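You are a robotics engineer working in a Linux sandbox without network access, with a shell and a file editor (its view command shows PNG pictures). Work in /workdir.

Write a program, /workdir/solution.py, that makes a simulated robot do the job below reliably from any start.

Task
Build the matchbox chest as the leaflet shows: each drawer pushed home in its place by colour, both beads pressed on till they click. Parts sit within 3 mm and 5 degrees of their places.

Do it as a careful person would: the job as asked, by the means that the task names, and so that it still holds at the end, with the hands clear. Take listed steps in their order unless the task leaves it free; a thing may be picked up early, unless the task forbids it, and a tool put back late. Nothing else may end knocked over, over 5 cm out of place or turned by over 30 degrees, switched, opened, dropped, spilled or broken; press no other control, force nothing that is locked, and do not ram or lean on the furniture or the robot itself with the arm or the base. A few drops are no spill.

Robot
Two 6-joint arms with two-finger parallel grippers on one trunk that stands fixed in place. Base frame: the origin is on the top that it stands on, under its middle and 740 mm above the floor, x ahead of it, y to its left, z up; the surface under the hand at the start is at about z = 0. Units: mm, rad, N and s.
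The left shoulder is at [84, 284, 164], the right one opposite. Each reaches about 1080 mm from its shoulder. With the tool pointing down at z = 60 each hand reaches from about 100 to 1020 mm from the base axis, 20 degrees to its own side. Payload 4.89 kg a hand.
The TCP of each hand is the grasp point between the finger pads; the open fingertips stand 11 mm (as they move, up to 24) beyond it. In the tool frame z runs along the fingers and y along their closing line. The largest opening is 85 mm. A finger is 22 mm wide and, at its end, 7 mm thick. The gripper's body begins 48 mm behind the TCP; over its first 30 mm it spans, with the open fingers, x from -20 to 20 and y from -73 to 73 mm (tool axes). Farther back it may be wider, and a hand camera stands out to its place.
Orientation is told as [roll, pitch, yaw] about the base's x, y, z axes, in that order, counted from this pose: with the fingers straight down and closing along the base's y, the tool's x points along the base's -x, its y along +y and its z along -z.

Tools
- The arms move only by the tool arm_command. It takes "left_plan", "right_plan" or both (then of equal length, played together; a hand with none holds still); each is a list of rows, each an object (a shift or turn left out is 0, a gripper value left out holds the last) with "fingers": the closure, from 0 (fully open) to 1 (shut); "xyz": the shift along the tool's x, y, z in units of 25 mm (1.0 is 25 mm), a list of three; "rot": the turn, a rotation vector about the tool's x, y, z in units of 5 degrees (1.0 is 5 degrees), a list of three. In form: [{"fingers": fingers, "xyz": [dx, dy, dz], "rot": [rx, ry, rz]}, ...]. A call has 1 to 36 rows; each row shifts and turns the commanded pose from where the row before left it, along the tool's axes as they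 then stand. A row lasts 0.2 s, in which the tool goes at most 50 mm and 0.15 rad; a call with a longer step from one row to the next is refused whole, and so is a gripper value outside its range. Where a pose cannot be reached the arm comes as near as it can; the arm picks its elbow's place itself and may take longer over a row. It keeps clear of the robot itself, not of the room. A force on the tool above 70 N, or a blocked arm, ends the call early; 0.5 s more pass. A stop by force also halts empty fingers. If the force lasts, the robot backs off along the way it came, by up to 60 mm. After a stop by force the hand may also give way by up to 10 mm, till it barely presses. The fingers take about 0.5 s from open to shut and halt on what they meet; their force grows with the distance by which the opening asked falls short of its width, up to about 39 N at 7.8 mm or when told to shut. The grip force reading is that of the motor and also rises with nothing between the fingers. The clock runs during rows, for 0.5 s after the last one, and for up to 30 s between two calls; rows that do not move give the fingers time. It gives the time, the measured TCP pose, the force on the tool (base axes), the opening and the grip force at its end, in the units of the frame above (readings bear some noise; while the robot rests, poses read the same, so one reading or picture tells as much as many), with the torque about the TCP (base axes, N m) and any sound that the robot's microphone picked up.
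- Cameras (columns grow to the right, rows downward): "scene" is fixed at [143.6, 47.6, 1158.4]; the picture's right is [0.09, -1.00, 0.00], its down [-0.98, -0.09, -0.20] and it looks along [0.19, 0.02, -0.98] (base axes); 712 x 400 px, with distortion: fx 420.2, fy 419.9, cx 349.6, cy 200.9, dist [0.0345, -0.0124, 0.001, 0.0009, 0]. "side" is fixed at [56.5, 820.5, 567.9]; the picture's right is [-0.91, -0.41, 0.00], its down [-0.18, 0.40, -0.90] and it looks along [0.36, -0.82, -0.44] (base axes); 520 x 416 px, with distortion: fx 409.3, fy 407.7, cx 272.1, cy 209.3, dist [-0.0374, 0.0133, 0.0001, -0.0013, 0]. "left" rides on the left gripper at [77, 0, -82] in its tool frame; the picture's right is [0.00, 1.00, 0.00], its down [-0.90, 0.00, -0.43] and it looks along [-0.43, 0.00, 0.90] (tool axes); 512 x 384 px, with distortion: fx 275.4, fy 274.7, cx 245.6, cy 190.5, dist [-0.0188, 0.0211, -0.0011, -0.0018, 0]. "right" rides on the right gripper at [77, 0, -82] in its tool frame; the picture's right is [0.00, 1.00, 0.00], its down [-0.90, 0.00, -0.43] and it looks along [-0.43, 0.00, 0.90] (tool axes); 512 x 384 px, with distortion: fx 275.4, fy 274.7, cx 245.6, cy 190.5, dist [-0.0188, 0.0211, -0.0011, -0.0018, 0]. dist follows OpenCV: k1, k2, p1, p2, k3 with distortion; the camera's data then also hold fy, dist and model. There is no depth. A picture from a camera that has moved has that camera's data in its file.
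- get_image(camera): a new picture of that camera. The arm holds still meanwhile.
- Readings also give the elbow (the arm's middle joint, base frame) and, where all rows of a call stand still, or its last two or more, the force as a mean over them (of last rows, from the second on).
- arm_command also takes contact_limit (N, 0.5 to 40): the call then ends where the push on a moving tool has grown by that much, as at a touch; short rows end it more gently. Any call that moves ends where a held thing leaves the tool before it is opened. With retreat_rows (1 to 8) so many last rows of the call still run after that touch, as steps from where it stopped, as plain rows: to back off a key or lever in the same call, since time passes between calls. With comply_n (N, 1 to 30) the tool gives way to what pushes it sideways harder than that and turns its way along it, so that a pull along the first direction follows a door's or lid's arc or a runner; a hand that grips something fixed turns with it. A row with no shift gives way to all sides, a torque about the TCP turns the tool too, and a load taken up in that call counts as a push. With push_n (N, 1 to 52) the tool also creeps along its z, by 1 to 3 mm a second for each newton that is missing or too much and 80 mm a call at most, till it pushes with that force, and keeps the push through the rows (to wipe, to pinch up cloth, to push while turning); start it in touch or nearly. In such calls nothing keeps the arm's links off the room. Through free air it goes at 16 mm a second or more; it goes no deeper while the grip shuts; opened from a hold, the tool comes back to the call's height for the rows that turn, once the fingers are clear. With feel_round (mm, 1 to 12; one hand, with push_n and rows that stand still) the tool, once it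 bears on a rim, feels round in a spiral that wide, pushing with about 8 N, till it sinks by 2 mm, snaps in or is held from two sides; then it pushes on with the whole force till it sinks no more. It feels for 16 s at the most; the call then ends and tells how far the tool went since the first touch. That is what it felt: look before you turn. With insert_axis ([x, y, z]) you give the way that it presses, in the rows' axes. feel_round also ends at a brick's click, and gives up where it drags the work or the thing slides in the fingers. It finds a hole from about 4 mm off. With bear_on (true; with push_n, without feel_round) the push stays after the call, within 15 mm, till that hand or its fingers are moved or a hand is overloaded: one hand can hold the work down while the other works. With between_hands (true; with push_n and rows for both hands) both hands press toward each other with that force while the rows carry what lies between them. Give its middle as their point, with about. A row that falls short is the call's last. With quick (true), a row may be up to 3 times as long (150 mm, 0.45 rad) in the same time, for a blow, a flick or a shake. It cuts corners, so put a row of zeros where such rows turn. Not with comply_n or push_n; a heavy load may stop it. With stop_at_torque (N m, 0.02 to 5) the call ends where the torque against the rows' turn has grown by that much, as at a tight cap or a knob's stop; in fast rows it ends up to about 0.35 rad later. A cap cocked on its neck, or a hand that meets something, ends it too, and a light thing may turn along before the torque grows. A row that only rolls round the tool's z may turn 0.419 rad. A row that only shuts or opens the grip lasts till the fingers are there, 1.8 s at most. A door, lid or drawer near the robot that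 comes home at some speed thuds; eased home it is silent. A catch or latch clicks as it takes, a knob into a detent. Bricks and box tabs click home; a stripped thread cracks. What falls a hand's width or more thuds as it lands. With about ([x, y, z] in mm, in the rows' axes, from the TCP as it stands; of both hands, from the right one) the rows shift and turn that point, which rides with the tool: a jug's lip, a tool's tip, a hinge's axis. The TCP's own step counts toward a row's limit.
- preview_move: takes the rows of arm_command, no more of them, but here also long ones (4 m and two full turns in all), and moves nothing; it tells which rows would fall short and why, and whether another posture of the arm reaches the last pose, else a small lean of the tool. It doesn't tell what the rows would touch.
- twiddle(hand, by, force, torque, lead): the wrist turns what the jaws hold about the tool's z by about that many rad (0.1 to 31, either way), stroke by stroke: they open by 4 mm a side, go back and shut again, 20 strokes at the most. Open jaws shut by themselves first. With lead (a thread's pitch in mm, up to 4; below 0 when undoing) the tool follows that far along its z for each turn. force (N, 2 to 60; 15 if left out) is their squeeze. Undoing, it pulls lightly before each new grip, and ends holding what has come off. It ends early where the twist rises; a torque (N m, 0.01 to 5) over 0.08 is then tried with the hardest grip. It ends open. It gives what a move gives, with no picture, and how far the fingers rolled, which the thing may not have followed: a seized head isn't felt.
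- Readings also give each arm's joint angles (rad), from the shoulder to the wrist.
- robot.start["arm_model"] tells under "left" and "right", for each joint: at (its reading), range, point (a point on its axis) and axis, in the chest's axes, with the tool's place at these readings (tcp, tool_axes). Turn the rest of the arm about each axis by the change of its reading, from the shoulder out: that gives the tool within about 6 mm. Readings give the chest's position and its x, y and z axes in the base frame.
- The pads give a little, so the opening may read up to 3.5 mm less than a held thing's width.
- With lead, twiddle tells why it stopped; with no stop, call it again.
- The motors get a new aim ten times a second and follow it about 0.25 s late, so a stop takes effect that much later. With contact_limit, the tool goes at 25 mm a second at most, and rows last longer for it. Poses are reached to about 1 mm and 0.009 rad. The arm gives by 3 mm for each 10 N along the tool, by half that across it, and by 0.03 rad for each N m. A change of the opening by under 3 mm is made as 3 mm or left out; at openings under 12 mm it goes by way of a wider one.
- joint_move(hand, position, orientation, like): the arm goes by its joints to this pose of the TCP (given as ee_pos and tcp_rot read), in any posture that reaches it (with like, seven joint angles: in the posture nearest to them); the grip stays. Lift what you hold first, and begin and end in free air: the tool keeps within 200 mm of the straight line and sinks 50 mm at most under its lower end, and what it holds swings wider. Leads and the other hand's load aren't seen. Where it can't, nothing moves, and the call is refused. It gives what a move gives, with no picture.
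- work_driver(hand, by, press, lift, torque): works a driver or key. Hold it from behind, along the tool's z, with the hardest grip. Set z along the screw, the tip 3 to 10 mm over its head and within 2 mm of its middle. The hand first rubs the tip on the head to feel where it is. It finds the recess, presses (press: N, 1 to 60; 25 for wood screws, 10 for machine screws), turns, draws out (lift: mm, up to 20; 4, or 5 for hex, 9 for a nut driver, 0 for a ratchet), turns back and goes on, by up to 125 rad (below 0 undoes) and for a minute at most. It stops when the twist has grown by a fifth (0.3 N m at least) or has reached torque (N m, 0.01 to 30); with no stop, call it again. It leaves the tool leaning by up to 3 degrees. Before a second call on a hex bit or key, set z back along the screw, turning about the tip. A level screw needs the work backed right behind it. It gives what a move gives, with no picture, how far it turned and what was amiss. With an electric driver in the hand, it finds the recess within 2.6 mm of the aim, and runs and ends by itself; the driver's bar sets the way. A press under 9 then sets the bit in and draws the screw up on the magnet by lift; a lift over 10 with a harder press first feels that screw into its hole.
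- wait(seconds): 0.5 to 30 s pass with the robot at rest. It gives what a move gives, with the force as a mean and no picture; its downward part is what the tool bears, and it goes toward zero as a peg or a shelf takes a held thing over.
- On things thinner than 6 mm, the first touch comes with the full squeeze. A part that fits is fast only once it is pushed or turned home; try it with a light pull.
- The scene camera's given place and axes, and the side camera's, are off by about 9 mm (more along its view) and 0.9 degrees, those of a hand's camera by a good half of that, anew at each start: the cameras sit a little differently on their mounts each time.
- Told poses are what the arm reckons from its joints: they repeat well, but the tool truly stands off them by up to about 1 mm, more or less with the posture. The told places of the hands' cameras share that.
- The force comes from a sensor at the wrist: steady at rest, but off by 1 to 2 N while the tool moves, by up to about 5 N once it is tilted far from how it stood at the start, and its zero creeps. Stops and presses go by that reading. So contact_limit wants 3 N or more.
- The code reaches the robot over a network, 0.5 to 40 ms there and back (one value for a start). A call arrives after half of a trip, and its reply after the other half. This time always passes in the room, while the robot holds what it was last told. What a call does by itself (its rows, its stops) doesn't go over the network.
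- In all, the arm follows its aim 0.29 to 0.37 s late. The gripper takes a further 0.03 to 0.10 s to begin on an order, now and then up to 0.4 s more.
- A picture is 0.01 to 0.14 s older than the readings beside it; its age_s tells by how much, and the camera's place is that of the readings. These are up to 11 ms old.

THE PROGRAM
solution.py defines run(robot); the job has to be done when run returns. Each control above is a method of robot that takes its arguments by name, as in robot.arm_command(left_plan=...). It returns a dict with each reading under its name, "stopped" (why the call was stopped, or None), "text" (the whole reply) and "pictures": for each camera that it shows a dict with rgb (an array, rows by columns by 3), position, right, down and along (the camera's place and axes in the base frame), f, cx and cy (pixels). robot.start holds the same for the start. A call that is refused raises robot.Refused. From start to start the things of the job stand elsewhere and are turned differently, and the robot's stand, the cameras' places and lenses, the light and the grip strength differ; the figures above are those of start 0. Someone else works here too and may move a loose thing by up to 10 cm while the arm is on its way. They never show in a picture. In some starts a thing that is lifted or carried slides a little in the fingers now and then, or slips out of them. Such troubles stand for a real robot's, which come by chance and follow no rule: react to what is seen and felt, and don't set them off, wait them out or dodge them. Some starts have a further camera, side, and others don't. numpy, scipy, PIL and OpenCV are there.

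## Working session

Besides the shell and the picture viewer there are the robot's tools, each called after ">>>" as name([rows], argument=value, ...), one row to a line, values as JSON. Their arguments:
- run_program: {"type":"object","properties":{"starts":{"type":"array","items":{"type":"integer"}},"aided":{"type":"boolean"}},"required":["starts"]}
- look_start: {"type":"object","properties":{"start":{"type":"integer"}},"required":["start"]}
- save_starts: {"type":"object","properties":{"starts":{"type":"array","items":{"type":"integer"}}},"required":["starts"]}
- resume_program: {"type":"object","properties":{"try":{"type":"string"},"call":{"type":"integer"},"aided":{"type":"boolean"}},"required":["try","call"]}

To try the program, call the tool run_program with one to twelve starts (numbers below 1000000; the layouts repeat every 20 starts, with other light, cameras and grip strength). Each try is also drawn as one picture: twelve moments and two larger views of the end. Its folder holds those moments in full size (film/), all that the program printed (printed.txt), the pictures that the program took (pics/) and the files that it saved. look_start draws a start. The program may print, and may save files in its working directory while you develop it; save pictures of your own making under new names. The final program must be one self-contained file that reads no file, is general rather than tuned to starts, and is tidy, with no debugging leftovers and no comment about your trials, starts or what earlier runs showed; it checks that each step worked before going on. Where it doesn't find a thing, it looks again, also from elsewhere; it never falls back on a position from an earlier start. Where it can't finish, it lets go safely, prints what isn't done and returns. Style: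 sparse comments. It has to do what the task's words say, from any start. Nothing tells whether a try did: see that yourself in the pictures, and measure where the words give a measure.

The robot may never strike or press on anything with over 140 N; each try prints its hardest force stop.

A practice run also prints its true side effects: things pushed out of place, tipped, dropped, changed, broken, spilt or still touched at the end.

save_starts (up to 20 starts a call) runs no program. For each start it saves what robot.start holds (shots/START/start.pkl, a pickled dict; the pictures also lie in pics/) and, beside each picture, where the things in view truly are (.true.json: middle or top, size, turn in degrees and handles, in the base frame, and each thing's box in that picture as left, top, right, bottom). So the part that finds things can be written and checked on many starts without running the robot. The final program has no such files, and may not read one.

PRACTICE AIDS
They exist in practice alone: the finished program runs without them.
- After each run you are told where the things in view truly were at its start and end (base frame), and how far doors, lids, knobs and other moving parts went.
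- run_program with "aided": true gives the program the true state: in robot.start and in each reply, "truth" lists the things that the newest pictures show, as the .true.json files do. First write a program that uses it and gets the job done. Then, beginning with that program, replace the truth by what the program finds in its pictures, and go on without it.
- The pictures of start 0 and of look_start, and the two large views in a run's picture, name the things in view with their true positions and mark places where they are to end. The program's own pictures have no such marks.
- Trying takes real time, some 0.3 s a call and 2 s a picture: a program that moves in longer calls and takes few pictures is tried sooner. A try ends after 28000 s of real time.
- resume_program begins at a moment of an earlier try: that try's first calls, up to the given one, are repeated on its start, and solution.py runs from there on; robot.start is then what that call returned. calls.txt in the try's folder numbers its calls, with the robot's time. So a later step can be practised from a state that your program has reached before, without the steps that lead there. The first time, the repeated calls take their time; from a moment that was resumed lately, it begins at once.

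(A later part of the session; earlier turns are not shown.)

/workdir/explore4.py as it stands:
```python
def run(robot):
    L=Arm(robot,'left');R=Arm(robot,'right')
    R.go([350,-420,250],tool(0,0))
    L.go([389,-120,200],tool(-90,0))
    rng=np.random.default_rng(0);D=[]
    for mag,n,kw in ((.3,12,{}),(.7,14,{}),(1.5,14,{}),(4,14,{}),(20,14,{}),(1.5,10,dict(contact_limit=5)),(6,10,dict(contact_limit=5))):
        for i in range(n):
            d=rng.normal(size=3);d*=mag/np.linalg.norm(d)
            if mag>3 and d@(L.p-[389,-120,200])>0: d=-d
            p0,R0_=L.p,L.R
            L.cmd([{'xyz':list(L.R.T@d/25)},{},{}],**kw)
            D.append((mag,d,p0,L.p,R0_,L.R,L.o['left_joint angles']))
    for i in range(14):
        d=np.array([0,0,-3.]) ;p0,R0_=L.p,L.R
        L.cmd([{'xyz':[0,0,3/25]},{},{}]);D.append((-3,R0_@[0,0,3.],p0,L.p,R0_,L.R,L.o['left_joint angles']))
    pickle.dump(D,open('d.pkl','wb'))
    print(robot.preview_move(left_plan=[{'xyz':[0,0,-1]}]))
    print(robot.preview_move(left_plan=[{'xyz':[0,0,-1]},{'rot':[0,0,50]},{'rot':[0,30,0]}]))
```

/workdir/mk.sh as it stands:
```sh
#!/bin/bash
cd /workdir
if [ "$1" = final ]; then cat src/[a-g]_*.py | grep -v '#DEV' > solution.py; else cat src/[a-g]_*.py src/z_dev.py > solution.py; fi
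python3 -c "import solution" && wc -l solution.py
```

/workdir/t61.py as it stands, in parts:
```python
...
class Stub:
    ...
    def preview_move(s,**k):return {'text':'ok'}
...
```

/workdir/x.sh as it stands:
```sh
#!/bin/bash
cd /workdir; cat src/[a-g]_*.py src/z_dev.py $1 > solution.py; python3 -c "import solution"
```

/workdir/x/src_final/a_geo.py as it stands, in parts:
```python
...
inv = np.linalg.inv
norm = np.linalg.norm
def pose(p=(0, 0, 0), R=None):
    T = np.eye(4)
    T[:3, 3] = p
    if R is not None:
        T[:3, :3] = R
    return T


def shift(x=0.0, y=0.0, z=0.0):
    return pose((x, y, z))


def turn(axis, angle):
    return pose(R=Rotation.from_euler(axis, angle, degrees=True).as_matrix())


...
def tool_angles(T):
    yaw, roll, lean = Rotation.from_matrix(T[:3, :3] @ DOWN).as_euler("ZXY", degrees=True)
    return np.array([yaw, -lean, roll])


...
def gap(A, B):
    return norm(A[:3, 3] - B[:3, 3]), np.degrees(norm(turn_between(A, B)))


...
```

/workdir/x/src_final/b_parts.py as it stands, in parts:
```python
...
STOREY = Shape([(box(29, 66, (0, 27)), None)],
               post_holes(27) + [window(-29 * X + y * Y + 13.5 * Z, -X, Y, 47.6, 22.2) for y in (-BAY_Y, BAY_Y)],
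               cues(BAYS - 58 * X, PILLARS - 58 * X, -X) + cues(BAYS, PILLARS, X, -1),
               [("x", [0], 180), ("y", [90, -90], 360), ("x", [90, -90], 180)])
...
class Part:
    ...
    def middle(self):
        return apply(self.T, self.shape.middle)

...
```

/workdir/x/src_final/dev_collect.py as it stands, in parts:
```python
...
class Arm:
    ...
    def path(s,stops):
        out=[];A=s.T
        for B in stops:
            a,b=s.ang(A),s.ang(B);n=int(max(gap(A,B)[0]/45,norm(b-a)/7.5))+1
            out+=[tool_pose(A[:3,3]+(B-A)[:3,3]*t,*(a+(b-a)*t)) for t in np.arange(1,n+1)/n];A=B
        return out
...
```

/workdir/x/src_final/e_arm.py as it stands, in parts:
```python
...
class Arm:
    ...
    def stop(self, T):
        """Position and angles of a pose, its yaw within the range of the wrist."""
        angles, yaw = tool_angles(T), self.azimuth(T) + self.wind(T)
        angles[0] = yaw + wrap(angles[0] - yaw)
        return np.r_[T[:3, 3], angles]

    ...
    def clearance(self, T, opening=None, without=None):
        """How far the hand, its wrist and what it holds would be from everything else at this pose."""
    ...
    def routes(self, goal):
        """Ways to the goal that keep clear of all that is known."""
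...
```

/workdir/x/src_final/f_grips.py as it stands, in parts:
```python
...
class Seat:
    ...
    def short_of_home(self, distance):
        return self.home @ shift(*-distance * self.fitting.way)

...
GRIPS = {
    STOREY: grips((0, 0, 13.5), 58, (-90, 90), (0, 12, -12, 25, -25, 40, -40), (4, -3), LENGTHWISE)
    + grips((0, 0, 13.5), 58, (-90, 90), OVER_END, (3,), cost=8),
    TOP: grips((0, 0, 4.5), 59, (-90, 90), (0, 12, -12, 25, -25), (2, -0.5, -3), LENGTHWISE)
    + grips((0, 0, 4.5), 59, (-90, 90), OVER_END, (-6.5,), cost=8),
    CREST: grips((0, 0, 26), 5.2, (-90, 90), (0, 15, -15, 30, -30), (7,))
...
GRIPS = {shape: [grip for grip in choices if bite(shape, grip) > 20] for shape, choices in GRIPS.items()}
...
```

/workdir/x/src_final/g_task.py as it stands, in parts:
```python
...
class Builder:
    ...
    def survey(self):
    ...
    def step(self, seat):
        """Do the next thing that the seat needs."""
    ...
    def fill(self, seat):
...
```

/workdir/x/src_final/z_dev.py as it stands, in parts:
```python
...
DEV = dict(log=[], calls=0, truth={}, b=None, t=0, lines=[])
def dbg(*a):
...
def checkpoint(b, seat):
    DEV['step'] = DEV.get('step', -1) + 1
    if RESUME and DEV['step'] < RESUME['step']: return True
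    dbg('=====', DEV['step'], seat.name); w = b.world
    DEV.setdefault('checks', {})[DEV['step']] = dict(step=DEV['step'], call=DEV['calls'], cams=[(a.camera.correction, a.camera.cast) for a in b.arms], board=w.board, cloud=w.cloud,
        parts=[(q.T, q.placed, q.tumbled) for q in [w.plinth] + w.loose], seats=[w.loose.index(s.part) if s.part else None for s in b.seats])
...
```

>>> run_program(starts=[100,101,102,103,104,105,106,107,108,109,110,111])

```text
start 100: the program ran to its end; ended at 1109 s after 839 calls; force stops 0; side effects: none; picture: runs/042_start100/film.png
truly, at the start (base frame, mm): chest storey middle [483.0, 49.0, 26.0], turned 107.0 degrees; matchbox drawer middle [464.0, -279.0, 22.0], turned -56.0 degrees; matchbox drawer middle [439.0, -362.0, 22.0], turned -90.0 degrees; chest storey middle [376.0, 75.0, 26.0], turned -90.0 degrees; matchbox drawer middle [390.0, -463.0, 22.0], turned -170.0 degrees; matchbox drawer middle [326.0, -284.0, 22.0], turned -147.0 degrees; chest storey middle [240.0, 102.0, 26.0], turned -75.0 degrees; matchbox drawer middle [314.0, -362.0, 22.0], turned -90.0 degrees; matchbox drawer middle [286.0, -448.0, 22.0], turned 144.0 degrees; chest top middle [462.0, 228.0, 17.0], turned -23.0 degrees; crest middle [284.0, 225.0, 33.0], turned -90.0 degrees; corner bead middle [254.0, -15.0, 20.0], turned -165.0 degrees; corner bead middle [195.0, -88.0, 8.0], turned -40.0 degrees; chest kit leaflet middle [642.0, -137.0, 133.0], turned -91.0 degrees; chest plinth middle [389.0, -120.0, 68.0], turned -90.0 degrees; chest kit board middle [374.0, -120.0, 11.0], turned -90.0 degrees
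truly, at the end (base frame, mm): chest storey middle [390.0, -120.0, 92.0], turned -90.0 degrees; matchbox drawer middle [384.0, -145.0, 64.0], turned -90.0 degrees; matchbox drawer middle [384.0, -95.0, 91.0], turned -90.0 degrees; chest storey middle [390.0, -120.0, 65.0], turned -90.0 degrees; matchbox drawer middle [384.0, -95.0, 64.0], turned -90.0 degrees; matchbox drawer middle [384.0, -95.0, 37.0], turned -90.0 degrees; chest storey middle [390.0, -120.0, 38.0], turned -90.0 degrees; matchbox drawer middle [384.0, -145.0, 37.0], turned -90.0 degrees; matchbox drawer middle [384.0, -145.0, 91.0], turned -90.0 degrees; chest top middle [390.0, -120.0, 110.0], turned -90.0 degrees; crest middle [408.0, -120.0, 126.0], turned -90.0 degrees; corner bead middle [389.0, -178.0, 122.0], turned -160.0 degrees; corner bead middle [389.0, -63.0, 122.0], turned -70.0 degrees; beech block middle [284.0, -695.0, 14.0], turned -90.0 degrees; stain bottle middle [164.0, -682.0, 39.0], turned -90.0 degrees; wax brush middle [169.0, -762.0, 45.0], turned -90.0 degrees
The chest is built.

start 101: the program ran to its end; ended at 1129 s after 847 calls; force stops 0; side effects: none; picture: runs/042_start101/film.png
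truly, at the start (base frame, mm): chest storey middle [493.0, 41.0, 26.0], turned 93.0 degrees; matchbox drawer middle [476.0, -288.0, 22.0], turned -156.0 degrees; matchbox drawer middle [439.0, -362.0, 22.0], turned -90.0 degrees; chest storey middle [376.0, 75.0, 26.0], turned -90.0 degrees; matchbox drawer middle [409.0, -427.0, 22.0], turned 95.0 degrees; matchbox drawer middle [314.0, -270.0, 22.0], turned -90.0 degrees; chest storey middle [248.0, 40.0, 26.0], turned 38.0 degrees; matchbox drawer middle [315.0, -386.0, 22.0], turned 88.0 degrees; matchbox drawer middle [340.0, -520.0, 22.0], turned 77.0 degrees; chest top middle [391.0, 260.0, 17.0], turned -88.0 degrees; crest middle [284.0, 225.0, 33.0], turned -90.0 degrees; corner bead middle [190.0, -124.0, 8.0], turned -82.0 degrees; corner bead middle [293.0, -197.0, 20.0], turned -65.0 degrees; chest kit leaflet middle [646.0, -113.0, 133.0], turned -91.0 degrees; chest plinth middle [389.0, -120.0, 68.0], turned -90.0 degrees; windmill kit board middle [584.0, -120.0, 729.0], turned -90.0 degrees
truly, at the end (base frame, mm): chest storey middle [390.0, -121.0, 65.0], turned -90.0 degrees; matchbox drawer middle [384.0, -146.0, 64.0], turned -90.0 degrees; matchbox drawer middle [383.0, -96.0, 91.0], turned -90.0 degrees; chest storey middle [390.0, -121.0, 92.0], turned -90.0 degrees; matchbox drawer middle [384.0, -146.0, 91.0], turned -90.0 degrees; matchbox drawer middle [384.0, -95.0, 37.0], turned -90.0 degrees; chest storey middle [390.0, -120.0, 38.0], turned -90.0 degrees; matchbox drawer middle [384.0, -145.0, 37.0], turned -90.0 degrees; matchbox drawer middle [384.0, -95.0, 64.0], turned -90.0 degrees; chest top middle [390.0, -121.0, 110.0], turned -90.0 degrees; crest middle [408.0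, -121.0, 126.0], turned -90.0 degrees; corner bead middle [389.0, -178.0, 122.0], turned -111.0 degrees; corner bead middle [389.0, -63.0, 122.0], turned -96.0 degrees; beech block middle [284.0, -695.0, 14.0], turned -90.0 degrees; stain bottle middle [164.0, -682.0, 39.0], turned -90.0 degrees; wax brush middle [169.0, -762.0, 45.0], turned -90.0 degrees
The chest is built.

start 102: the program ran to its end; ended at 1105 s after 856 calls; force stops 0; side effects: none; picture: runs/042_start102/film.png
truly, at the start (base frame, mm): chest storey middle [474.0, 75.0, 26.0], turned -90.0 degrees; matchbox drawer middle [487.0, -244.0, 22.0], turned -173.0 degrees; matchbox drawer middle [442.0, -420.0, 22.0], turned 142.0 degrees; chest storey middle [354.0, 87.0, 26.0], turned -32.0 degrees; matchbox drawer middle [456.0, -509.0, 22.0], turned 88.0 degrees; matchbox drawer middle [325.0, -255.0, 22.0], turned -101.0 degrees; chest storey middle [177.0, 92.0, 21.0], turned 0.0 degrees; matchbox drawer middle [292.0, -337.0, 22.0], turned 139.0 degrees; matchbox drawer middle [253.0, -457.0, 22.0], turned -89.0 degrees; chest top middle [482.0, 292.0, 17.0], turned -164.0 degrees; crest middle [284.0, 225.0, 33.0], turned -90.0 degrees; corner bead middle [189.0, -72.0, 8.0], turned -11.0 degrees; corner bead middle [203.0, -190.0, 8.0], turned 89.0 degrees; chest kit leaflet middle [642.0, -93.0, 133.0], turned -90.0 degrees; chest plinth middle [389.0, -120.0, 68.0], turned -90.0 degrees; chest kit board middle [374.0, -120.0, 11.0], turned -90.0 degrees
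truly, at the end (base frame, mm): chest storey middle [390.0, -120.0, 92.0], turned -90.0 degrees; matchbox drawer middle [384.0, -145.0, 64.0], turned -90.0 degrees; matchbox drawer middle [384.0, -95.0, 91.0], turned -91.0 degrees; chest storey middle [390.0, -120.0, 65.0], turned -90.0 degrees; matchbox drawer middle [384.0, -95.0, 64.0], turned -90.0 degrees; matchbox drawer middle [384.0, -95.0, 37.0], turned -90.0 degrees; chest storey middle [390.0, -120.0, 38.0], turned -90.0 degrees; matchbox drawer middle [384.0, -145.0, 37.0], turned -90.0 degrees; matchbox drawer middle [384.0, -145.0, 91.0], turned -90.0 degrees; chest top middle [390.0, -120.0, 110.0], turned -90.0 degrees; crest middle [408.0, -121.0, 126.0], turned -90.0 degrees; corner bead middle [389.0, -178.0, 122.0], turned -71.0 degrees; corner bead middle [389.0, -63.0, 122.0], turned 89.0 degrees; beech block middle [284.0, -695.0, 14.0], turned -90.0 degrees; stain bottle middle [164.0, -682.0, 39.0], turned -90.0 degrees; wax brush middle [169.0, -762.0, 45.0], turned -90.0 degrees
The chest is built.

start 103: the program ran to its end; ended at 1075 s after 809 calls; force stops 0; side effects: none; picture: runs/042_start103/film.png
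truly, at the start (base frame, mm): chest storey middle [474.0, 75.0, 26.0], turned -90.0 degrees; matchbox drawer middle [422.0, -270.0, 22.0], turned -113.0 degrees; matchbox drawer middle [467.0, -378.0, 22.0], turned -172.0 degrees; chest storey middle [351.0, 59.0, 26.0], turned 163.0 degrees; matchbox drawer middle [376.0, -529.0, 22.0], turned 149.0 degrees; matchbox drawer middle [288.0, -234.0, 22.0], turned 14.0 degrees; chest storey middle [190.0, 107.0, 22.0], turned -152.0 degrees; matchbox drawer middle [314.0, -362.0, 22.0], turned -90.0 degrees; matchbox drawer middle [293.0, -490.0, 22.0], turned 2.0 degrees; chest top middle [421.0, 283.0, 17.0], turned 65.0 degrees; crest middle [284.0, 225.0, 33.0], turned -90.0 degrees; corner bead middle [187.0, -93.0, 8.0], turned 94.0 degrees; corner bead middle [244.0, -174.0, 20.0], turned -4.0 degrees; chest kit leaflet middle [639.0, -120.0, 133.0], turned -90.0 degrees; chest plinth middle [389.0, -120.0, 68.0], turned -90.0 degrees; chest kit board middle [374.0, -120.0, 11.0], turned -90.0 degrees
truly, at the end (base frame, mm): chest storey middle [390.0, -120.0, 92.0], turned -90.0 degrees; matchbox drawer middle [384.0, -145.0, 64.0], turned -90.0 degrees; matchbox drawer middle [384.0, -94.0, 91.0], turned -90.0 degrees; chest storey middle [390.0, -120.0, 65.0], turned -90.0 degrees; matchbox drawer middle [384.0, -145.0, 91.0], turned -90.0 degrees; matchbox drawer middle [384.0, -95.0, 37.0], turned -90.0 degrees; chest storey middle [390.0, -120.0, 38.0], turned -90.0 degrees; matchbox drawer middle [384.0, -146.0, 37.0], turned -90.0 degrees; matchbox drawer middle [384.0, -95.0, 64.0], turned -90.0 degrees; chest top middle [390.0, -120.0, 110.0], turned -90.0 degrees; crest middle [408.0, -119.0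, 126.0], turned -90.0 degrees; corner bead middle [389.0, -177.0, 122.0], turned -165.0 degrees; corner bead middle [389.0, -62.0, 122.0], turned -34.0 degrees; beech block middle [284.0, -695.0, 14.0], turned -90.0 degrees; stain bottle middle [164.0, -682.0, 39.0], turned -90.0 degrees; wax brush middle [169.0, -762.0, 45.0], turned -90.0 degrees
The chest is built.

start 104: the program ran to its end; ended at 1093 s after 902 calls; force stops 0; side effects: none; picture: runs/042_start104/film.png
truly, at the start (base frame, mm): chest storey middle [474.0, 75.0, 26.0], turned -90.0 degrees; matchbox drawer middle [421.0, -258.0, 22.0], turned 47.0 degrees; matchbox drawer middle [452.0, -370.0, 22.0], turned -136.0 degrees; chest storey middle [376.0, 75.0, 26.0], turned -90.0 degrees; matchbox drawer middle [437.0, -530.0, 22.0], turned -88.0 degrees; matchbox drawer middle [290.0, -291.0, 22.0], turned -109.0 degrees; chest storey middle [292.0, 20.0, 26.0], turned 80.0 degrees; matchbox drawer middle [314.0, -362.0, 22.0], turned -90.0 degrees; matchbox drawer middle [279.0, -462.0, 22.0], turned -76.0 degrees; chest top middle [495.0, 284.0, 17.0], turned -115.0 degrees; crest middle [284.0, 225.0, 33.0], turned -90.0 degrees; corner bead middle [164.0, -92.0, 8.0], turned -34.0 degrees; corner bead middle [176.0, -192.0, 8.0], turned 113.0 degrees; chest kit leaflet middle [646.0, -136.0, 133.0], turned -88.0 degrees; windmill kit board middle [584.0, -120.0, 729.0], turned -90.0 degrees; chest plinth middle [389.0, -120.0, 68.0], turned -90.0 degrees
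truly, at the end (base frame, mm): chest storey middle [390.0, -120.0, 92.0], turned -90.0 degrees; matchbox drawer middle [384.0, -145.0, 64.0], turned -90.0 degrees; matchbox drawer middle [384.0, -95.0, 91.0], turned -90.0 degrees; chest storey middle [390.0, -120.0, 65.0], turned -90.0 degrees; matchbox drawer middle [384.0, -95.0, 64.0], turned -90.0 degrees; matchbox drawer middle [384.0, -94.0, 37.0], turned -90.0 degrees; chest storey middle [390.0, -120.0, 38.0], turned -90.0 degrees; matchbox drawer middle [384.0, -145.0, 37.0], turned -90.0 degrees; matchbox drawer middle [384.0, -145.0, 91.0], turned -90.0 degrees; chest top middle [390.0, -120.0, 110.0], turned -90.0 degrees; crest middle [408.0, -120.0, 126.0], turned -90.0 degrees; corner bead middle [389.0, -177.0, 122.0], turned -96.0 degrees; corner bead middle [389.0, -62.0, 122.0], turned 80.0 degrees; beech block middle [284.0, -695.0, 14.0], turned -90.0 degrees; stain bottle middle [164.0, -682.0, 39.0], turned -90.0 degrees; wax brush middle [169.0, -762.0, 45.0], turned -90.0 degrees
The chest is built.

start 105: the program ran to its end; ended at 1111 s after 877 calls; force stops 0; side effects: none; picture: runs/042_start105/film.png
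truly, at the start (base frame, mm): chest storey middle [424.0, 175.0, 26.0], turned -90.0 degrees; matchbox drawer middle [434.0, -160.0, 22.0], turned 3.0 degrees; matchbox drawer middle [418.0, -263.0, 22.0], turned -30.0 degrees; chest storey middle [326.0, 175.0, 26.0], turned -90.0 degrees; matchbox drawer middle [371.0, -353.0, 22.0], turned 28.0 degrees; matchbox drawer middle [285.0, -159.0, 22.0], turned 60.0 degrees; chest storey middle [121.0, 89.0, 20.0], turned 16.0 degrees; matchbox drawer middle [281.0, -267.0, 22.0], turned 137.0 degrees; matchbox drawer middle [254.0, -428.0, 22.0], turned 131.0 degrees; chest top middle [352.0, 412.0, 15.0], turned 71.0 degrees; crest middle [234.0, 325.0, 33.0], turned -90.0 degrees; corner bead middle [179.0, -34.0, 20.0], turned -166.0 degrees; corner bead middle [205.0, -129.0, 20.0], turned 118.0 degrees; chest kit leaflet middle [594.0, -18.0, 133.0], turned -91.0 degrees; chest plinth middle [339.0, -20.0, 68.0], turned -90.0 degrees; chest kit board middle [324.0, -20.0, 11.0], turned -90.0 degrees
truly, at the end (base frame, mm): chest storey middle [340.0, -21.0, 92.0], turned -90.0 degrees; matchbox drawer middle [334.0, -46.0, 64.0], turned -90.0 degrees; matchbox drawer middle [334.0, 4.0, 91.0], turned -90.0 degrees; chest storey middle [340.0, -20.0, 38.0], turned -90.0 degrees; matchbox drawer middle [334.0, -45.0, 91.0], turned -90.0 degrees; matchbox drawer middle [334.0, 5.0, 37.0], turned -90.0 degrees; chest storey middle [340.0, -21.0, 65.0], turned -90.0 degrees; matchbox drawer middle [334.0, -45.0, 37.0], turned -90.0 degrees; matchbox drawer middle [334.0, 4.0, 64.0], turned -90.0 degrees; chest top middle [340.0, -20.0, 110.0], turned -90.0 degrees; crest middle [358.0, -20.0, 126.0], turned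 -90.0 degrees; corner bead middle [339.0, -78.0, 122.0], turned 134.0 degrees; corner bead middle [339.0, 37.0, 122.0], turned 88.0 degrees; beech block middle [234.0, -595.0, 14.0], turned -90.0 degrees; stain bottle middle [114.0, -582.0, 39.0], turned -90.0 degrees; burnisher middle [39.0, -582.0, 39.0], turned -90.0 degrees
The chest is built.

start 106: the program ran to its end; ended at 1178 s after 970 calls; force stops 0; side effects: none; picture: runs/042_start106/film.png
truly, at the start (base frame, mm): chest storey middle [424.0, 75.0, 26.0], turned -90.0 degrees; matchbox drawer middle [428.0, -226.0, 22.0], turned 108.0 degrees; matchbox drawer middle [341.0, -379.0, 22.0], turned -159.0 degrees; chest storey middle [326.0, 75.0, 26.0], turned -90.0 degrees; matchbox drawer middle [389.0, -454.0, 22.0], turned -90.0 degrees; matchbox drawer middle [257.0, -188.0, 22.0], turned -180.0 degrees; chest storey middle [114.0, 122.0, 20.0], turned 153.0 degrees; matchbox drawer middle [237.0, -289.0, 22.0], turned -38.0 degrees; matchbox drawer middle [228.0, -489.0, 22.0], turned -123.0 degrees; chest top middle [433.0, 295.0, 17.0], turned 163.0 degrees; crest middle [234.0, 225.0, 33.0], turned -90.0 degrees; corner bead middle [209.0, -26.0, 20.0], turned 71.0 degrees; corner bead middle [179.0, -109.0, 20.0], turned -170.0 degrees; chest kit leaflet middle [598.0, -137.0, 133.0], turned -89.0 degrees; chest plinth middle [339.0, -120.0, 68.0], turned -90.0 degrees; chest kit board middle [324.0, -120.0, 11.0], turned -90.0 degrees
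truly, at the end (base frame, mm): chest storey middle [340.0, -121.0, 92.0], turned -90.0 degrees; matchbox drawer middle [334.0, -95.0, 37.0], turned -90.0 degrees; matchbox drawer middle [333.0, -146.0, 37.0], turned -89.0 degrees; chest storey middle [340.0, -121.0, 38.0], turned -90.0 degrees; matchbox drawer middle [334.0, -96.0, 64.0], turned -90.0 degrees; matchbox drawer middle [334.0, -146.0, 64.0], turned -90.0 degrees; chest storey middle [340.0, -121.0, 65.0], turned -90.0 degrees; matchbox drawer middle [334.0, -96.0, 91.0], turned -90.0 degrees; matchbox drawer middle [334.0, -146.0, 91.0], turned -90.0 degrees; chest top middle [340.0, -121.0, 110.0], turned -90.0 degrees; crest middle [358.0, -121.0, 126.0], turned -90.0 degrees; corner bead middle [339.0, -63.0, 122.0], turned 71.0 degrees; corner bead middle [339.0, -178.0, 122.0], turned 125.0 degrees; beech block middle [234.0, -695.0, 14.0], turned -90.0 degrees; stain bottle middle [114.0, -682.0, 39.0], turned -90.0 degrees; wax brush middle [119.0, -762.0, 45.0], turned -90.0 degrees
The chest is built.

start 107: the program ran to its end; ended at 1073 s after 839 calls; force stops 0; side effects: none; picture: runs/042_start107/film.png
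truly, at the start (base frame, mm): chest storey middle [474.0, 125.0, 26.0], turned -90.0 degrees; matchbox drawer middle [447.0, -237.0, 22.0], turned -96.0 degrees; matchbox drawer middle [439.0, -312.0, 22.0], turned -90.0 degrees; chest storey middle [386.0, 114.0, 26.0], turned 77.0 degrees; matchbox drawer middle [464.0, -423.0, 22.0], turned 88.0 degrees; matchbox drawer middle [314.0, -220.0, 22.0], turned -90.0 degrees; chest storey middle [218.0, 127.0, 25.0], turned -163.0 degrees; matchbox drawer middle [303.0, -312.0, 22.0], turned -149.0 degrees; matchbox drawer middle [301.0, -465.0, 22.0], turned -4.0 degrees; chest top middle [484.0, 308.0, 17.0], turned 124.0 degrees; crest middle [284.0, 275.0, 33.0], turned -90.0 degrees; corner bead middle [187.0, -139.0, 8.0], turned 90.0 degrees; corner bead middle [239.0, -197.0, 20.0], turned -44.0 degrees; chest kit leaflet middle [637.0, -58.0, 133.0], turned -90.0 degrees; chest plinth middle [389.0, -70.0, 68.0], turned -90.0 degrees; chest kit board middle [374.0, -70.0, 11.0], turned -90.0 degrees
truly, at the end (base frame, mm): chest storey middle [390.0, -69.0, 92.0], turned -90.0 degrees; matchbox drawer middle [384.0, -95.0, 64.0], turned -90.0 degrees; matchbox drawer middle [384.0, -44.0, 91.0], turned -90.0 degrees; chest storey middle [390.0, -70.0, 65.0], turned -90.0 degrees; matchbox drawer middle [384.0, -44.0, 64.0], turned -90.0 degrees; matchbox drawer middle [384.0, -45.0, 37.0], turned -90.0 degrees; chest storey middle [390.0, -70.0, 38.0], turned -90.0 degrees; matchbox drawer middle [384.0, -94.0, 37.0], turned -90.0 degrees; matchbox drawer middle [384.0, -94.0, 91.0], turned -90.0 degrees; chest top middle [390.0, -69.0, 110.0], turned -90.0 degrees; crest middle [408.0, -69.0,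 126.0], turned -90.0 degrees; corner bead middle [389.0, -127.0, 122.0], turned -160.0 degrees; corner bead middle [389.0, -12.0, 122.0], turned -73.0 degrees; beech block middle [284.0, -645.0, 14.0], turned -90.0 degrees; stain bottle middle [164.0, -632.0, 39.0], turned -90.0 degrees; wax brush middle [169.0, -712.0, 45.0], turned -90.0 degrees
The chest is built.

start 108: the program ran to its end; ended at 1042 s after 814 calls; force stops 0; side effects: none; picture: runs/042_start108/film.png
truly, at the start (base frame, mm): chest storey middle [474.0, 125.0, 26.0], turned -90.0 degrees; matchbox drawer middle [403.0, -229.0, 22.0], turned -94.0 degrees; matchbox drawer middle [439.0, -312.0, 22.0], turned -90.0 degrees; chest storey middle [360.0, 127.0, 26.0], turned -171.0 degrees; matchbox drawer middle [375.0, -444.0, 22.0], turned -2.0 degrees; matchbox drawer middle [314.0, -220.0, 22.0], turned -90.0 degrees; chest storey middle [217.0, 140.0, 24.0], turned 108.0 degrees; matchbox drawer middle [314.0, -312.0, 22.0], turned -90.0 degrees; matchbox drawer middle [292.0, -411.0, 22.0], turned 50.0 degrees; chest top middle [388.0, 262.0, 17.0], turned 24.0 degrees; crest middle [284.0, 275.0, 33.0], turned -90.0 degrees; corner bead middle [164.0, 19.0, 8.0], turned 158.0 degrees; corner bead middle [198.0, -149.0, 8.0], turned 33.0 degrees; chest kit leaflet middle [641.0, -54.0, 133.0], turned -89.0 degrees; chest plinth middle [389.0, -70.0, 68.0], turned -90.0 degrees; chest kit board middle [374.0, -70.0, 11.0], turned -90.0 degrees
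truly, at the end (base frame, mm): chest storey middle [390.0, -70.0, 92.0], turned -90.0 degrees; matchbox drawer middle [384.0, -95.0, 64.0], turned -90.0 degrees; matchbox drawer middle [384.0, -46.0, 91.0], turned -90.0 degrees; chest storey middle [390.0, -70.0, 65.0], turned -90.0 degrees; matchbox drawer middle [384.0, -46.0, 64.0], turned -90.0 degrees; matchbox drawer middle [384.0, -46.0, 37.0], turned -90.0 degrees; chest storey middle [390.0, -70.0, 38.0], turned -90.0 degrees; matchbox drawer middle [384.0, -95.0, 37.0], turned -90.0 degrees; matchbox drawer middle [384.0, -95.0, 91.0], turned -90.0 degrees; chest top middle [390.0, -70.0, 110.0], turned -90.0 degrees; crest middle [408.0, -71.0, 126.0], turned -90.0 degrees; corner bead middle [389.0, -13.0, 122.0], turned 113.0 degrees; corner bead middle [389.0, -128.0, 122.0], turned 5.0 degrees; beech block middle [284.0, -645.0, 14.0], turned -90.0 degrees; stain bottle middle [164.0, -632.0, 39.0], turned -90.0 degrees; wax brush middle [169.0, -712.0, 45.0], turned -90.0 degrees
The chest is built.

start 109: the program ran to its end; ended at 574 s after 631 calls; force stops 0; side effects: none; picture: runs/042_start109/film.png
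truly, at the start (base frame, mm): chest storey middle [474.0, 75.0, 26.0], turned -90.0 degrees; matchbox drawer middle [487.0, -274.0, 22.0], turned 169.0 degrees; matchbox drawer middle [451.0, -397.0, 22.0], turned -72.0 degrees; chest storey middle [376.0, 75.0, 26.0], turned -90.0 degrees; matchbox drawer middle [435.0, -520.0, 22.0], turned -54.0 degrees; matchbox drawer middle [280.0, -237.0, 22.0], turned -27.0 degrees; chest storey middle [174.0, 66.0, 20.0], turned -5.0 degrees; matchbox drawer middle [319.0, -414.0, 22.0], turned -143.0 degrees; matchbox drawer middle [319.0, -506.0, 22.0], turned -106.0 degrees; chest top middle [361.0, 259.0, 17.0], turned 99.0 degrees; crest middle [284.0, 225.0, 33.0], turned -90.0 degrees; corner bead middle [239.0, -148.0, 20.0], turned 78.0 degrees; corner bead middle [214.0, -217.0, 8.0], turned -128.0 degrees; chest kit leaflet middle [644.0, -106.0, 133.0], turned -88.0 degrees; chest plinth middle [389.0, -120.0, 68.0], turned -90.0 degrees; windmill kit board middle [584.0, -120.0, 729.0], turned -90.0 degrees
truly, at the end (base frame, mm): chest storey middle [390.0, -120.0, 65.0], turned -90.0 degrees; matchbox drawer middle [487.0, -274.0, 22.0], turned 169.0 degrees; matchbox drawer middle [451.0, -397.0, 22.0], turned -72.0 degrees; chest storey middle [390.0, -120.0, 38.0], turned -90.0 degrees; matchbox drawer middle [435.0, -520.0, 22.0], turned -54.0 degrees; matchbox drawer middle [280.0, -237.0, 22.0], turned -27.0 degrees; chest storey middle [156.0, 7.0, 20.0], turned -6.0 degrees; matchbox drawer middle [319.0, -414.0, 22.0], turned -143.0 degrees; matchbox drawer middle [319.0, -506.0, 22.0], turned -106.0 degrees; chest top middle [361.0, 259.0, 17.0], turned 99.0 degrees; crest middle [284.0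, 225.0, 33.0], turned -90.0 degrees; corner bead middle [239.0, -148.0, 20.0], turned 78.0 degrees; corner bead middle [214.0, -217.0, 8.0], turned -128.0 degrees; beech block middle [284.0, -695.0, 14.0], turned -90.0 degrees; stain bottle middle [164.0, -682.0, 39.0], turned -90.0 degrees; oil bottle middle [97.0, -762.0, 36.0], turned -90.0 degrees
storey 3: the left arm finds no way to [ 390. -123.  172.]
storey 3: the left arm finds no way to [ 390. -123.  171.]
storey 3: the left arm finds no way to [ 389. -123.  171.]
storey 3: the left arm finds no way to [ 389. -124.  171.]
Not done: storey 3, top, left bead, right bead, crest, blue drawer of storey 1, green drawer of storey 1, red drawer of storey 2, blue drawer of storey 2, green drawer of storey 3, red drawer of storey 3.

start 110: the program ran to its end; ended at 1179 s after 908 calls; force stops 0; side effects: none; picture: runs/042_start110/film.png
truly, at the start (base frame, mm): chest storey middle [474.0, 75.0, 26.0], turned -90.0 degrees; matchbox drawer middle [448.0, -257.0, 22.0], turned -139.0 degrees; matchbox drawer middle [439.0, -362.0, 22.0], turned -90.0 degrees; chest storey middle [376.0, 75.0, 26.0], turned -90.0 degrees; matchbox drawer middle [439.0, -481.0, 22.0], turned 93.0 degrees; matchbox drawer middle [332.0, -289.0, 22.0], turned -132.0 degrees; chest storey middle [203.0, 112.0, 23.0], turned -34.0 degrees; matchbox drawer middle [314.0, -362.0, 22.0], turned -90.0 degrees; matchbox drawer middle [335.0, -553.0, 18.0], turned -1.0 degrees; chest top middle [383.0, 233.0, 17.0], turned -160.0 degrees; crest middle [284.0, 225.0, 33.0], turned -90.0 degrees; corner bead middle [265.0, -99.0, 20.0], turned -102.0 degrees; corner bead middle [209.0, -149.0, 8.0], turned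 123.0 degrees; chest kit leaflet middle [645.0, -134.0, 133.0], turned -92.0 degrees; chest plinth middle [389.0, -120.0, 68.0], turned -90.0 degrees; chest kit board middle [374.0, -120.0, 11.0], turned -90.0 degrees
truly, at the end (base frame, mm): chest storey middle [390.0, -119.0, 92.0], turned -90.0 degrees; matchbox drawer middle [384.0, -144.0, 64.0], turned -90.0 degrees; matchbox drawer middle [384.0, -94.0, 91.0], turned -90.0 degrees; chest storey middle [390.0, -119.0, 65.0], turned -90.0 degrees; matchbox drawer middle [384.0, -94.0, 64.0], turned -90.0 degrees; matchbox drawer middle [384.0, -95.0, 37.0], turned -90.0 degrees; chest storey middle [390.0, -120.0, 38.0], turned -90.0 degrees; matchbox drawer middle [384.0, -145.0, 37.0], turned -90.0 degrees; matchbox drawer middle [384.0, -144.0, 91.0], turned -90.0 degrees; chest top middle [390.0, -119.0, 110.0], turned -90.0 degrees; crest middle [408.0, -119.0, 126.0], turned -90.0 degrees; corner bead middle [389.0, -62.0, 122.0], turned -132.0 degrees; corner bead middle [389.0, -177.0, 122.0], turned 122.0 degrees; beech block middle [284.0, -695.0, 14.0], turned -90.0 degrees; stain bottle middle [164.0, -682.0, 39.0], turned -90.0 degrees
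The chest is built.

start 111: the program ran to its end; ended at 1020 s after 806 calls; force stops 0; side effects: none; picture: runs/042_start111/film.png
truly, at the start (base frame, mm): chest storey middle [474.0, 75.0, 26.0], turned -90.0 degrees; matchbox drawer middle [485.0, -242.0, 22.0], turned 0.0 degrees; matchbox drawer middle [428.0, -396.0, 22.0], turned -45.0 degrees; chest storey middle [376.0, 75.0, 26.0], turned -90.0 degrees; matchbox drawer middle [438.0, -490.0, 22.0], turned 96.0 degrees; matchbox drawer middle [315.0, -260.0, 22.0], turned 6.0 degrees; chest storey middle [182.0, -67.0, 21.0], turned 144.0 degrees; matchbox drawer middle [314.0, -362.0, 22.0], turned -90.0 degrees; matchbox drawer middle [314.0, -454.0, 22.0], turned -90.0 degrees; chest top middle [408.0, 260.0, 17.0], turned 93.0 degrees; crest middle [284.0, 225.0, 33.0], turned -90.0 degrees; corner bead middle [296.0, -20.0, 20.0], turned -84.0 degrees; corner bead middle [203.0, -154.0, 8.0], turned 0.0 degrees; chest kit leaflet middle [644.0, -135.0, 133.0], turned -89.0 degrees; chest plinth middle [389.0, -120.0, 68.0], turned -90.0 degrees; chest kit board middle [374.0, -120.0, 11.0], turned -90.0 degrees
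truly, at the end (base frame, mm): chest storey middle [390.0, -120.0, 92.0], turned -90.0 degrees; matchbox drawer middle [384.0, -145.0, 64.0], turned -90.0 degrees; matchbox drawer middle [384.0, -95.0, 91.0], turned -90.0 degrees; chest storey middle [390.0, -120.0, 38.0], turned -90.0 degrees; matchbox drawer middle [384.0, -145.0, 91.0], turned -90.0 degrees; matchbox drawer middle [384.0, -95.0, 37.0], turned -90.0 degrees; chest storey middle [390.0, -120.0, 65.0], turned -90.0 degrees; matchbox drawer middle [384.0, -145.0, 37.0], turned -90.0 degrees; matchbox drawer middle [384.0, -95.0, 64.0], turned -90.0 degrees; chest top middle [390.0, -120.0, 110.0], turned -90.0 degrees; crest middle [408.0, -120.0, 126.0], turned -90.0 degrees; corner bead middle [389.0, -178.0, 122.0], turned -83.0 degrees; corner bead middle [389.0, -63.0, 122.0], turned 0.0 degrees; beech block middle [284.0, -695.0, 14.0], turned -90.0 degrees; stain bottle middle [164.0, -682.0, 39.0], turned -90.0 degrees; wax brush middle [169.0, -762.0, 45.0], turned -90.0 degrees
The chest is built.
```

```bash
cd /workdir && ls runs/042_start109 runs/042_start109/pics | head -20; ls runs/042_start109/pics | wc -l; awk '{print $4}' runs/042_start109/calls.txt | uniq -c | tail -80 | tr '\n' ';'; cat rs.py
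```

```text
runs/042_start109:
calls.txt
film
film.png
pics
printed.txt
solution.py

runs/042_start109/pics:
000_left.json
000_left.png
000_right.json
000_right.png
000_scene.json
000_scene.png
000_side.json
000_side.png
008_right.json
008_right.png
012_right.json
194
      3 preview_move;      1 arm_command;      1 get_image;      1 preview_move;      1 arm_command;      1 get_image;      1 preview_move;      1 arm_command;      1 get_image;      1 preview_move;      1 arm_command;      1 get_image;      6 arm_command;     29 preview_move;      6 arm_command;      1 preview_move;      1 arm_command;      1 get_image;      1 preview_move;      2 arm_command;      1 get_image;      3 preview_move;      1 arm_command;      1 get_image;      1 preview_move;      1 arm_command;      1 get_image;      1 preview_move;      1 arm_command;      1 get_image;      1 preview_move;      1 arm_command;      1 get_image;      6 arm_command;     29 preview_move;      6 arm_command;      1 preview_move;      1 arm_command;      1 get_image;      1 preview_move;      2 arm_command;      1 get_image;      3 preview_move;      1 arm_command;      1 get_image;      1 preview_move;      1 arm_command;      1 get_image;      1 preview_move;      1 arm_command;      1 get_image;      1 preview_move;      1 arm_command;      1 get_image;      6 arm_command;     29 preview_move;      6 arm_command;      1 preview_move;      1 arm_command;      1 get_image;      1 preview_move;      2 arm_command;      1 get_image;      3 preview_move;      1 arm_command;      1 get_image;      1 preview_move;      1 arm_command;      1 get_image;      1 preview_move;      1 arm_command;      1 get_image;      1 preview_move;      1 arm_command;      1 get_image;      6 arm_command;     29 preview_move;      6 arm_command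;      1 preview_move;      1 arm_command;import pickle,sys,glob,os
run=sorted(glob.glob(f'/workdir/runs/{sys.argv[1]}*'))[0];c=pickle.load(open(run+'/checks.pkl','rb'))[int(sys.argv[2])]
if 'cloud' not in c:c['cloud']=pickle.load(open('x/clouds.pkl','rb'))[int(run.split('start')[1])][0].astype('f4')
os.system('./mk.sh');open('solution.py','a').write(f"\nRESUME = pickle.loads({pickle.dumps(c)!r})\n"+(open(sys.argv[3]).read() if len(sys.argv)>3 else ''));print(os.path.basename(run),'call',c['call'])
```

View /workdir/runs/042_start109/film.png

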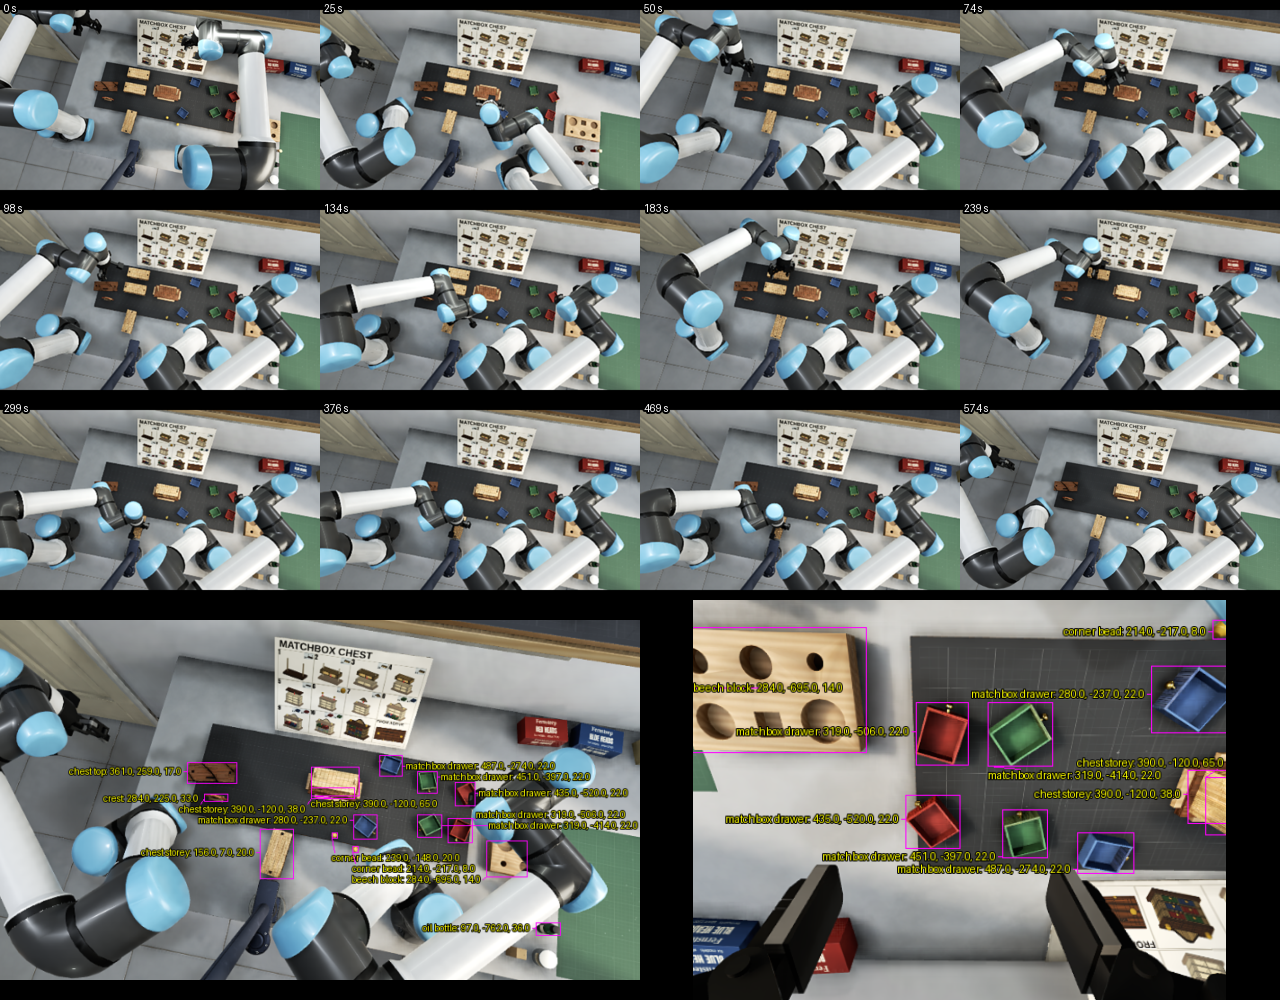

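```bash
cd /workdir && cat > x/short3.py <<'E'
def build(b):
    b.survey()
    for seat in b.seats[:3]:
        if checkpoint(b, seat): continue
        if seat is b.seats[2]:
            try: b.step(seat); b.step(seat)
            except Trouble as e: dbg('TROUBLE', e, b.arm.T[:3, 3].round(), tool_angles(b.arm.T).round())
            DEV['checks']['state'] = (b.arm.T, b.arm.hold, b.arm.opening)
        else: b.fill(seat)
Builder.build = build
Builder.leave = lambda b: None
_in_reach = Arm.in_reach
def in_reach(arm, stops):
    r = _in_reach(arm, stops)
    if not r and arm.held: dbg('  stops', np.array(stops).round().tolist())
    return r
Arm.in_reach = in_reach
E
./x.sh x/short3.py
```

```text
(no output)
```

>>> run_program(starts=[109])

```text
start 109: the program ran to its end; ended at 284 s after 219 calls; force stops 0; side effects: none; picture: runs/043_start109/film.png
truly, at the start (base frame, mm): chest storey middle [474.0, 75.0, 26.0], turned -90.0 degrees; matchbox drawer middle [487.0, -274.0, 22.0], turned 169.0 degrees; matchbox drawer middle [451.0, -397.0, 22.0], turned -72.0 degrees; chest storey middle [376.0, 75.0, 26.0], turned -90.0 degrees; matchbox drawer middle [435.0, -520.0, 22.0], turned -54.0 degrees; matchbox drawer middle [280.0, -237.0, 22.0], turned -27.0 degrees; chest storey middle [174.0, 66.0, 20.0], turned -5.0 degrees; matchbox drawer middle [319.0, -414.0, 22.0], turned -143.0 degrees; matchbox drawer middle [319.0, -506.0, 22.0], turned -106.0 degrees; chest top middle [361.0, 259.0, 17.0], turned 99.0 degrees; crest middle [284.0, 225.0, 33.0], turned -90.0 degrees; corner bead middle [239.0, -148.0, 20.0], turned 78.0 degrees; corner bead middle [214.0, -217.0, 8.0], turned -128.0 degrees; chest kit leaflet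 middle [644.0, -106.0, 133.0], turned -88.0 degrees; chest plinth middle [389.0, -120.0, 68.0], turned -90.0 degrees; windmill kit board middle [584.0, -120.0, 729.0], turned -90.0 degrees
truly, at the end (base frame, mm): chest storey middle [390.0, -121.0, 92.0], turned -90.0 degrees; matchbox drawer middle [487.0, -274.0, 22.0], turned 169.0 degrees; matchbox drawer middle [451.0, -397.0, 22.0], turned -72.0 degrees; chest storey middle [390.0, -121.0, 65.0], turned -90.0 degrees; matchbox drawer middle [435.0, -520.0, 22.0], turned -54.0 degrees; matchbox drawer middle [280.0, -237.0, 22.0], turned -27.0 degrees; chest storey middle [390.0, -121.0, 38.0], turned -90.0 degrees; matchbox drawer middle [319.0, -414.0, 22.0], turned -143.0 degrees; matchbox drawer middle [319.0, -506.0, 22.0], turned -106.0 degrees; chest top middle [361.0, 259.0, 17.0], turned 99.0 degrees; crest middle [284.0, 225.0, 33.0], turned -90.0 degrees; corner bead middle [239.0, -148.0, 20.0], turned 78.0 degrees; corner bead middle [214.0, -217.0, 8.0], turned -128.0 degrees; chest plinth middle [389.0, -120.0, 68.0], turned -90.0 degrees; chest kit board middle [374.0, -120.0, 11.0], turned -90.0 degrees; chest kit leaflet middle [644.0, -106.0, 133.0], turned -88.0 degrees
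Not done: top, left bead, right bead, crest, blue drawer of storey 1, green drawer of storey 1, red drawer of storey 2, blue drawer of storey 2, green drawer of storey 3, red drawer of storey 3.
```

```bash
cd /workdir && python3 - <<'E'
L=[l.split() for l in open('runs/042_start109/calls.txt')]
import itertools
i=0
for k,g in itertools.groupby(L,key=lambda l:l[-1]):
    g=list(g)
    if k=='preview_move' and len(g)>3:print(g[0],len(g))
E
grep -n "lost\|found again\|plan\|lift\|=====" runs/043_start109/dbg.txt | cut -c1-150; sed -n 195,232p runs/042_start109/calls.txt | tr '\n' ';'
```

```text
['223', '297.9', 's', 'preview_move'] 29
['285', '341.4', 's', 'preview_move'] 29
['347', '384.9', 's', 'preview_move'] 29
['409', '428.4', 's', 'preview_move'] 29
['471', '472.0', 's', 'preview_move'] 29
['533', '516.4', 's', 'preview_move'] 29
['595', '559.6', 's', 'preview_move'] 29
38:[98 115s p30] ===== 0 storey 1
41:[108 141s p32] plan left cost 0.0 72 [-5.  6.  1.] [-90.  -0.  -1.]
47:[126 163s p36] lift [ 0.  0. 36.]
54:[144 186s p40] ===== 1 storey 2
57:[152 196s p42] plan left cost 0.0 72 [-90.  -0.  -1.] [-90.  -0.   0.]
63:[161 209s p43] lift [ 0. -0. 36.]
72:[183 235s p47] ===== 2 storey 3
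75:[191 246s p49] plan left cost 0.0 72 [-90.  -0.  -1.] [-90.  -0.   0.]
81:[201 264s p50] lift [-0. -0. 36.]
195 263.1 s arm_command;196 263.2 s preview_move;197 265.0 s arm_command;198 265.1 s get_image;199 265.1 s preview_move;200 267.1 s arm_command;201 267.2 s get_image;202 267.2 s preview_move;203 269.1 s arm_command;204 269.1 s get_image;205 269.6 s preview_move;206 275.6 s arm_command;207 275.6 s get_image;208 275.8 s preview_move;209 283.6 s arm_command;210 284.7 s arm_command;211 284.7 s get_image;212 284.9 s preview_move;213 284.9 s preview_move;214 285.0 s preview_move;215 289.4 s arm_command;216 289.4 s get_image;217 290.5 s arm_command;218 291.7 s arm_command;219 294.4 s arm_command;220 295.4 s arm_command;221 296.4 s arm_command;222 297.8 s arm_command;223 297.9 s preview_move;224 297.9 s preview_move;225 298.0 s preview_move;226 298.0 s preview_move;227 298.1 s preview_move;228 298.1 s preview_move;229 298.1 s preview_move;230 298.2 s preview_move;231 298.2 s preview_move;232 298.3 s preview_move;
```

```bash
cd /workdir && cat > x/probe.py <<'E'
def build(b):
    b.survey(); w = b.world; arm = b.left
    part = [s for s in w.storeys if not s.placed][0]
    print(arm.T[:3, 3].round(1), tool_angles(arm.T).round(1), arm.opening, b.robot.start['left_joint angles'])
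    g = min(GRIPS[STOREY], key=lambda g: g.cost + norm((arm.T @ inv(g.tool) @ shift(*STOREY.middle))[:2, 3] - (156, 7)) + gap(pose((0, 0, 0), (arm.T @ inv(g.tool))[:3, :3]), turn('z', 84))[1])
    arm.held, arm.hold, arm.gripped, arm.width = part, inv(g.tool), 57, 58; part.T = arm.T @ arm.hold
    print(g.cost, part.middle.round(), arm.clearance(arm.T))
    seat = b.seats[2]; goal = seat.short_of_home(seat.entry + 14) @ inv(arm.hold)
    def prev(stops):
        rows = arm.rows(arm.path([arm.stop(arm.aim), *stops], 60, 20))[:36]
        t = b.robot.preview_move(left_plan=rows)['text']; return t[:260].replace('\n', ' ')
    for stops in islice(arm.routes(goal), 6): print(stops.round().tolist(), prev(stops))
    s = arm.stop(arm.T)
    for d in ((0, 0, 0), (0, 0, 10), (0, 0, 30), (0, 0, 60), (0, 0, 150), (20, 0, 0), (20, 0, 20), (50, 0, 30), (100, 0, 60), (0, 50, 20), (200, 0, 100)):
        print(d, prev([s + (*d, 0, 0, 0)]))
Builder.build = build
Builder.leave = lambda b: None
E
python3 rs.py 043_start109 2 x/probe.py
```

```text
1930 solution.py
043_start109 call 183
```

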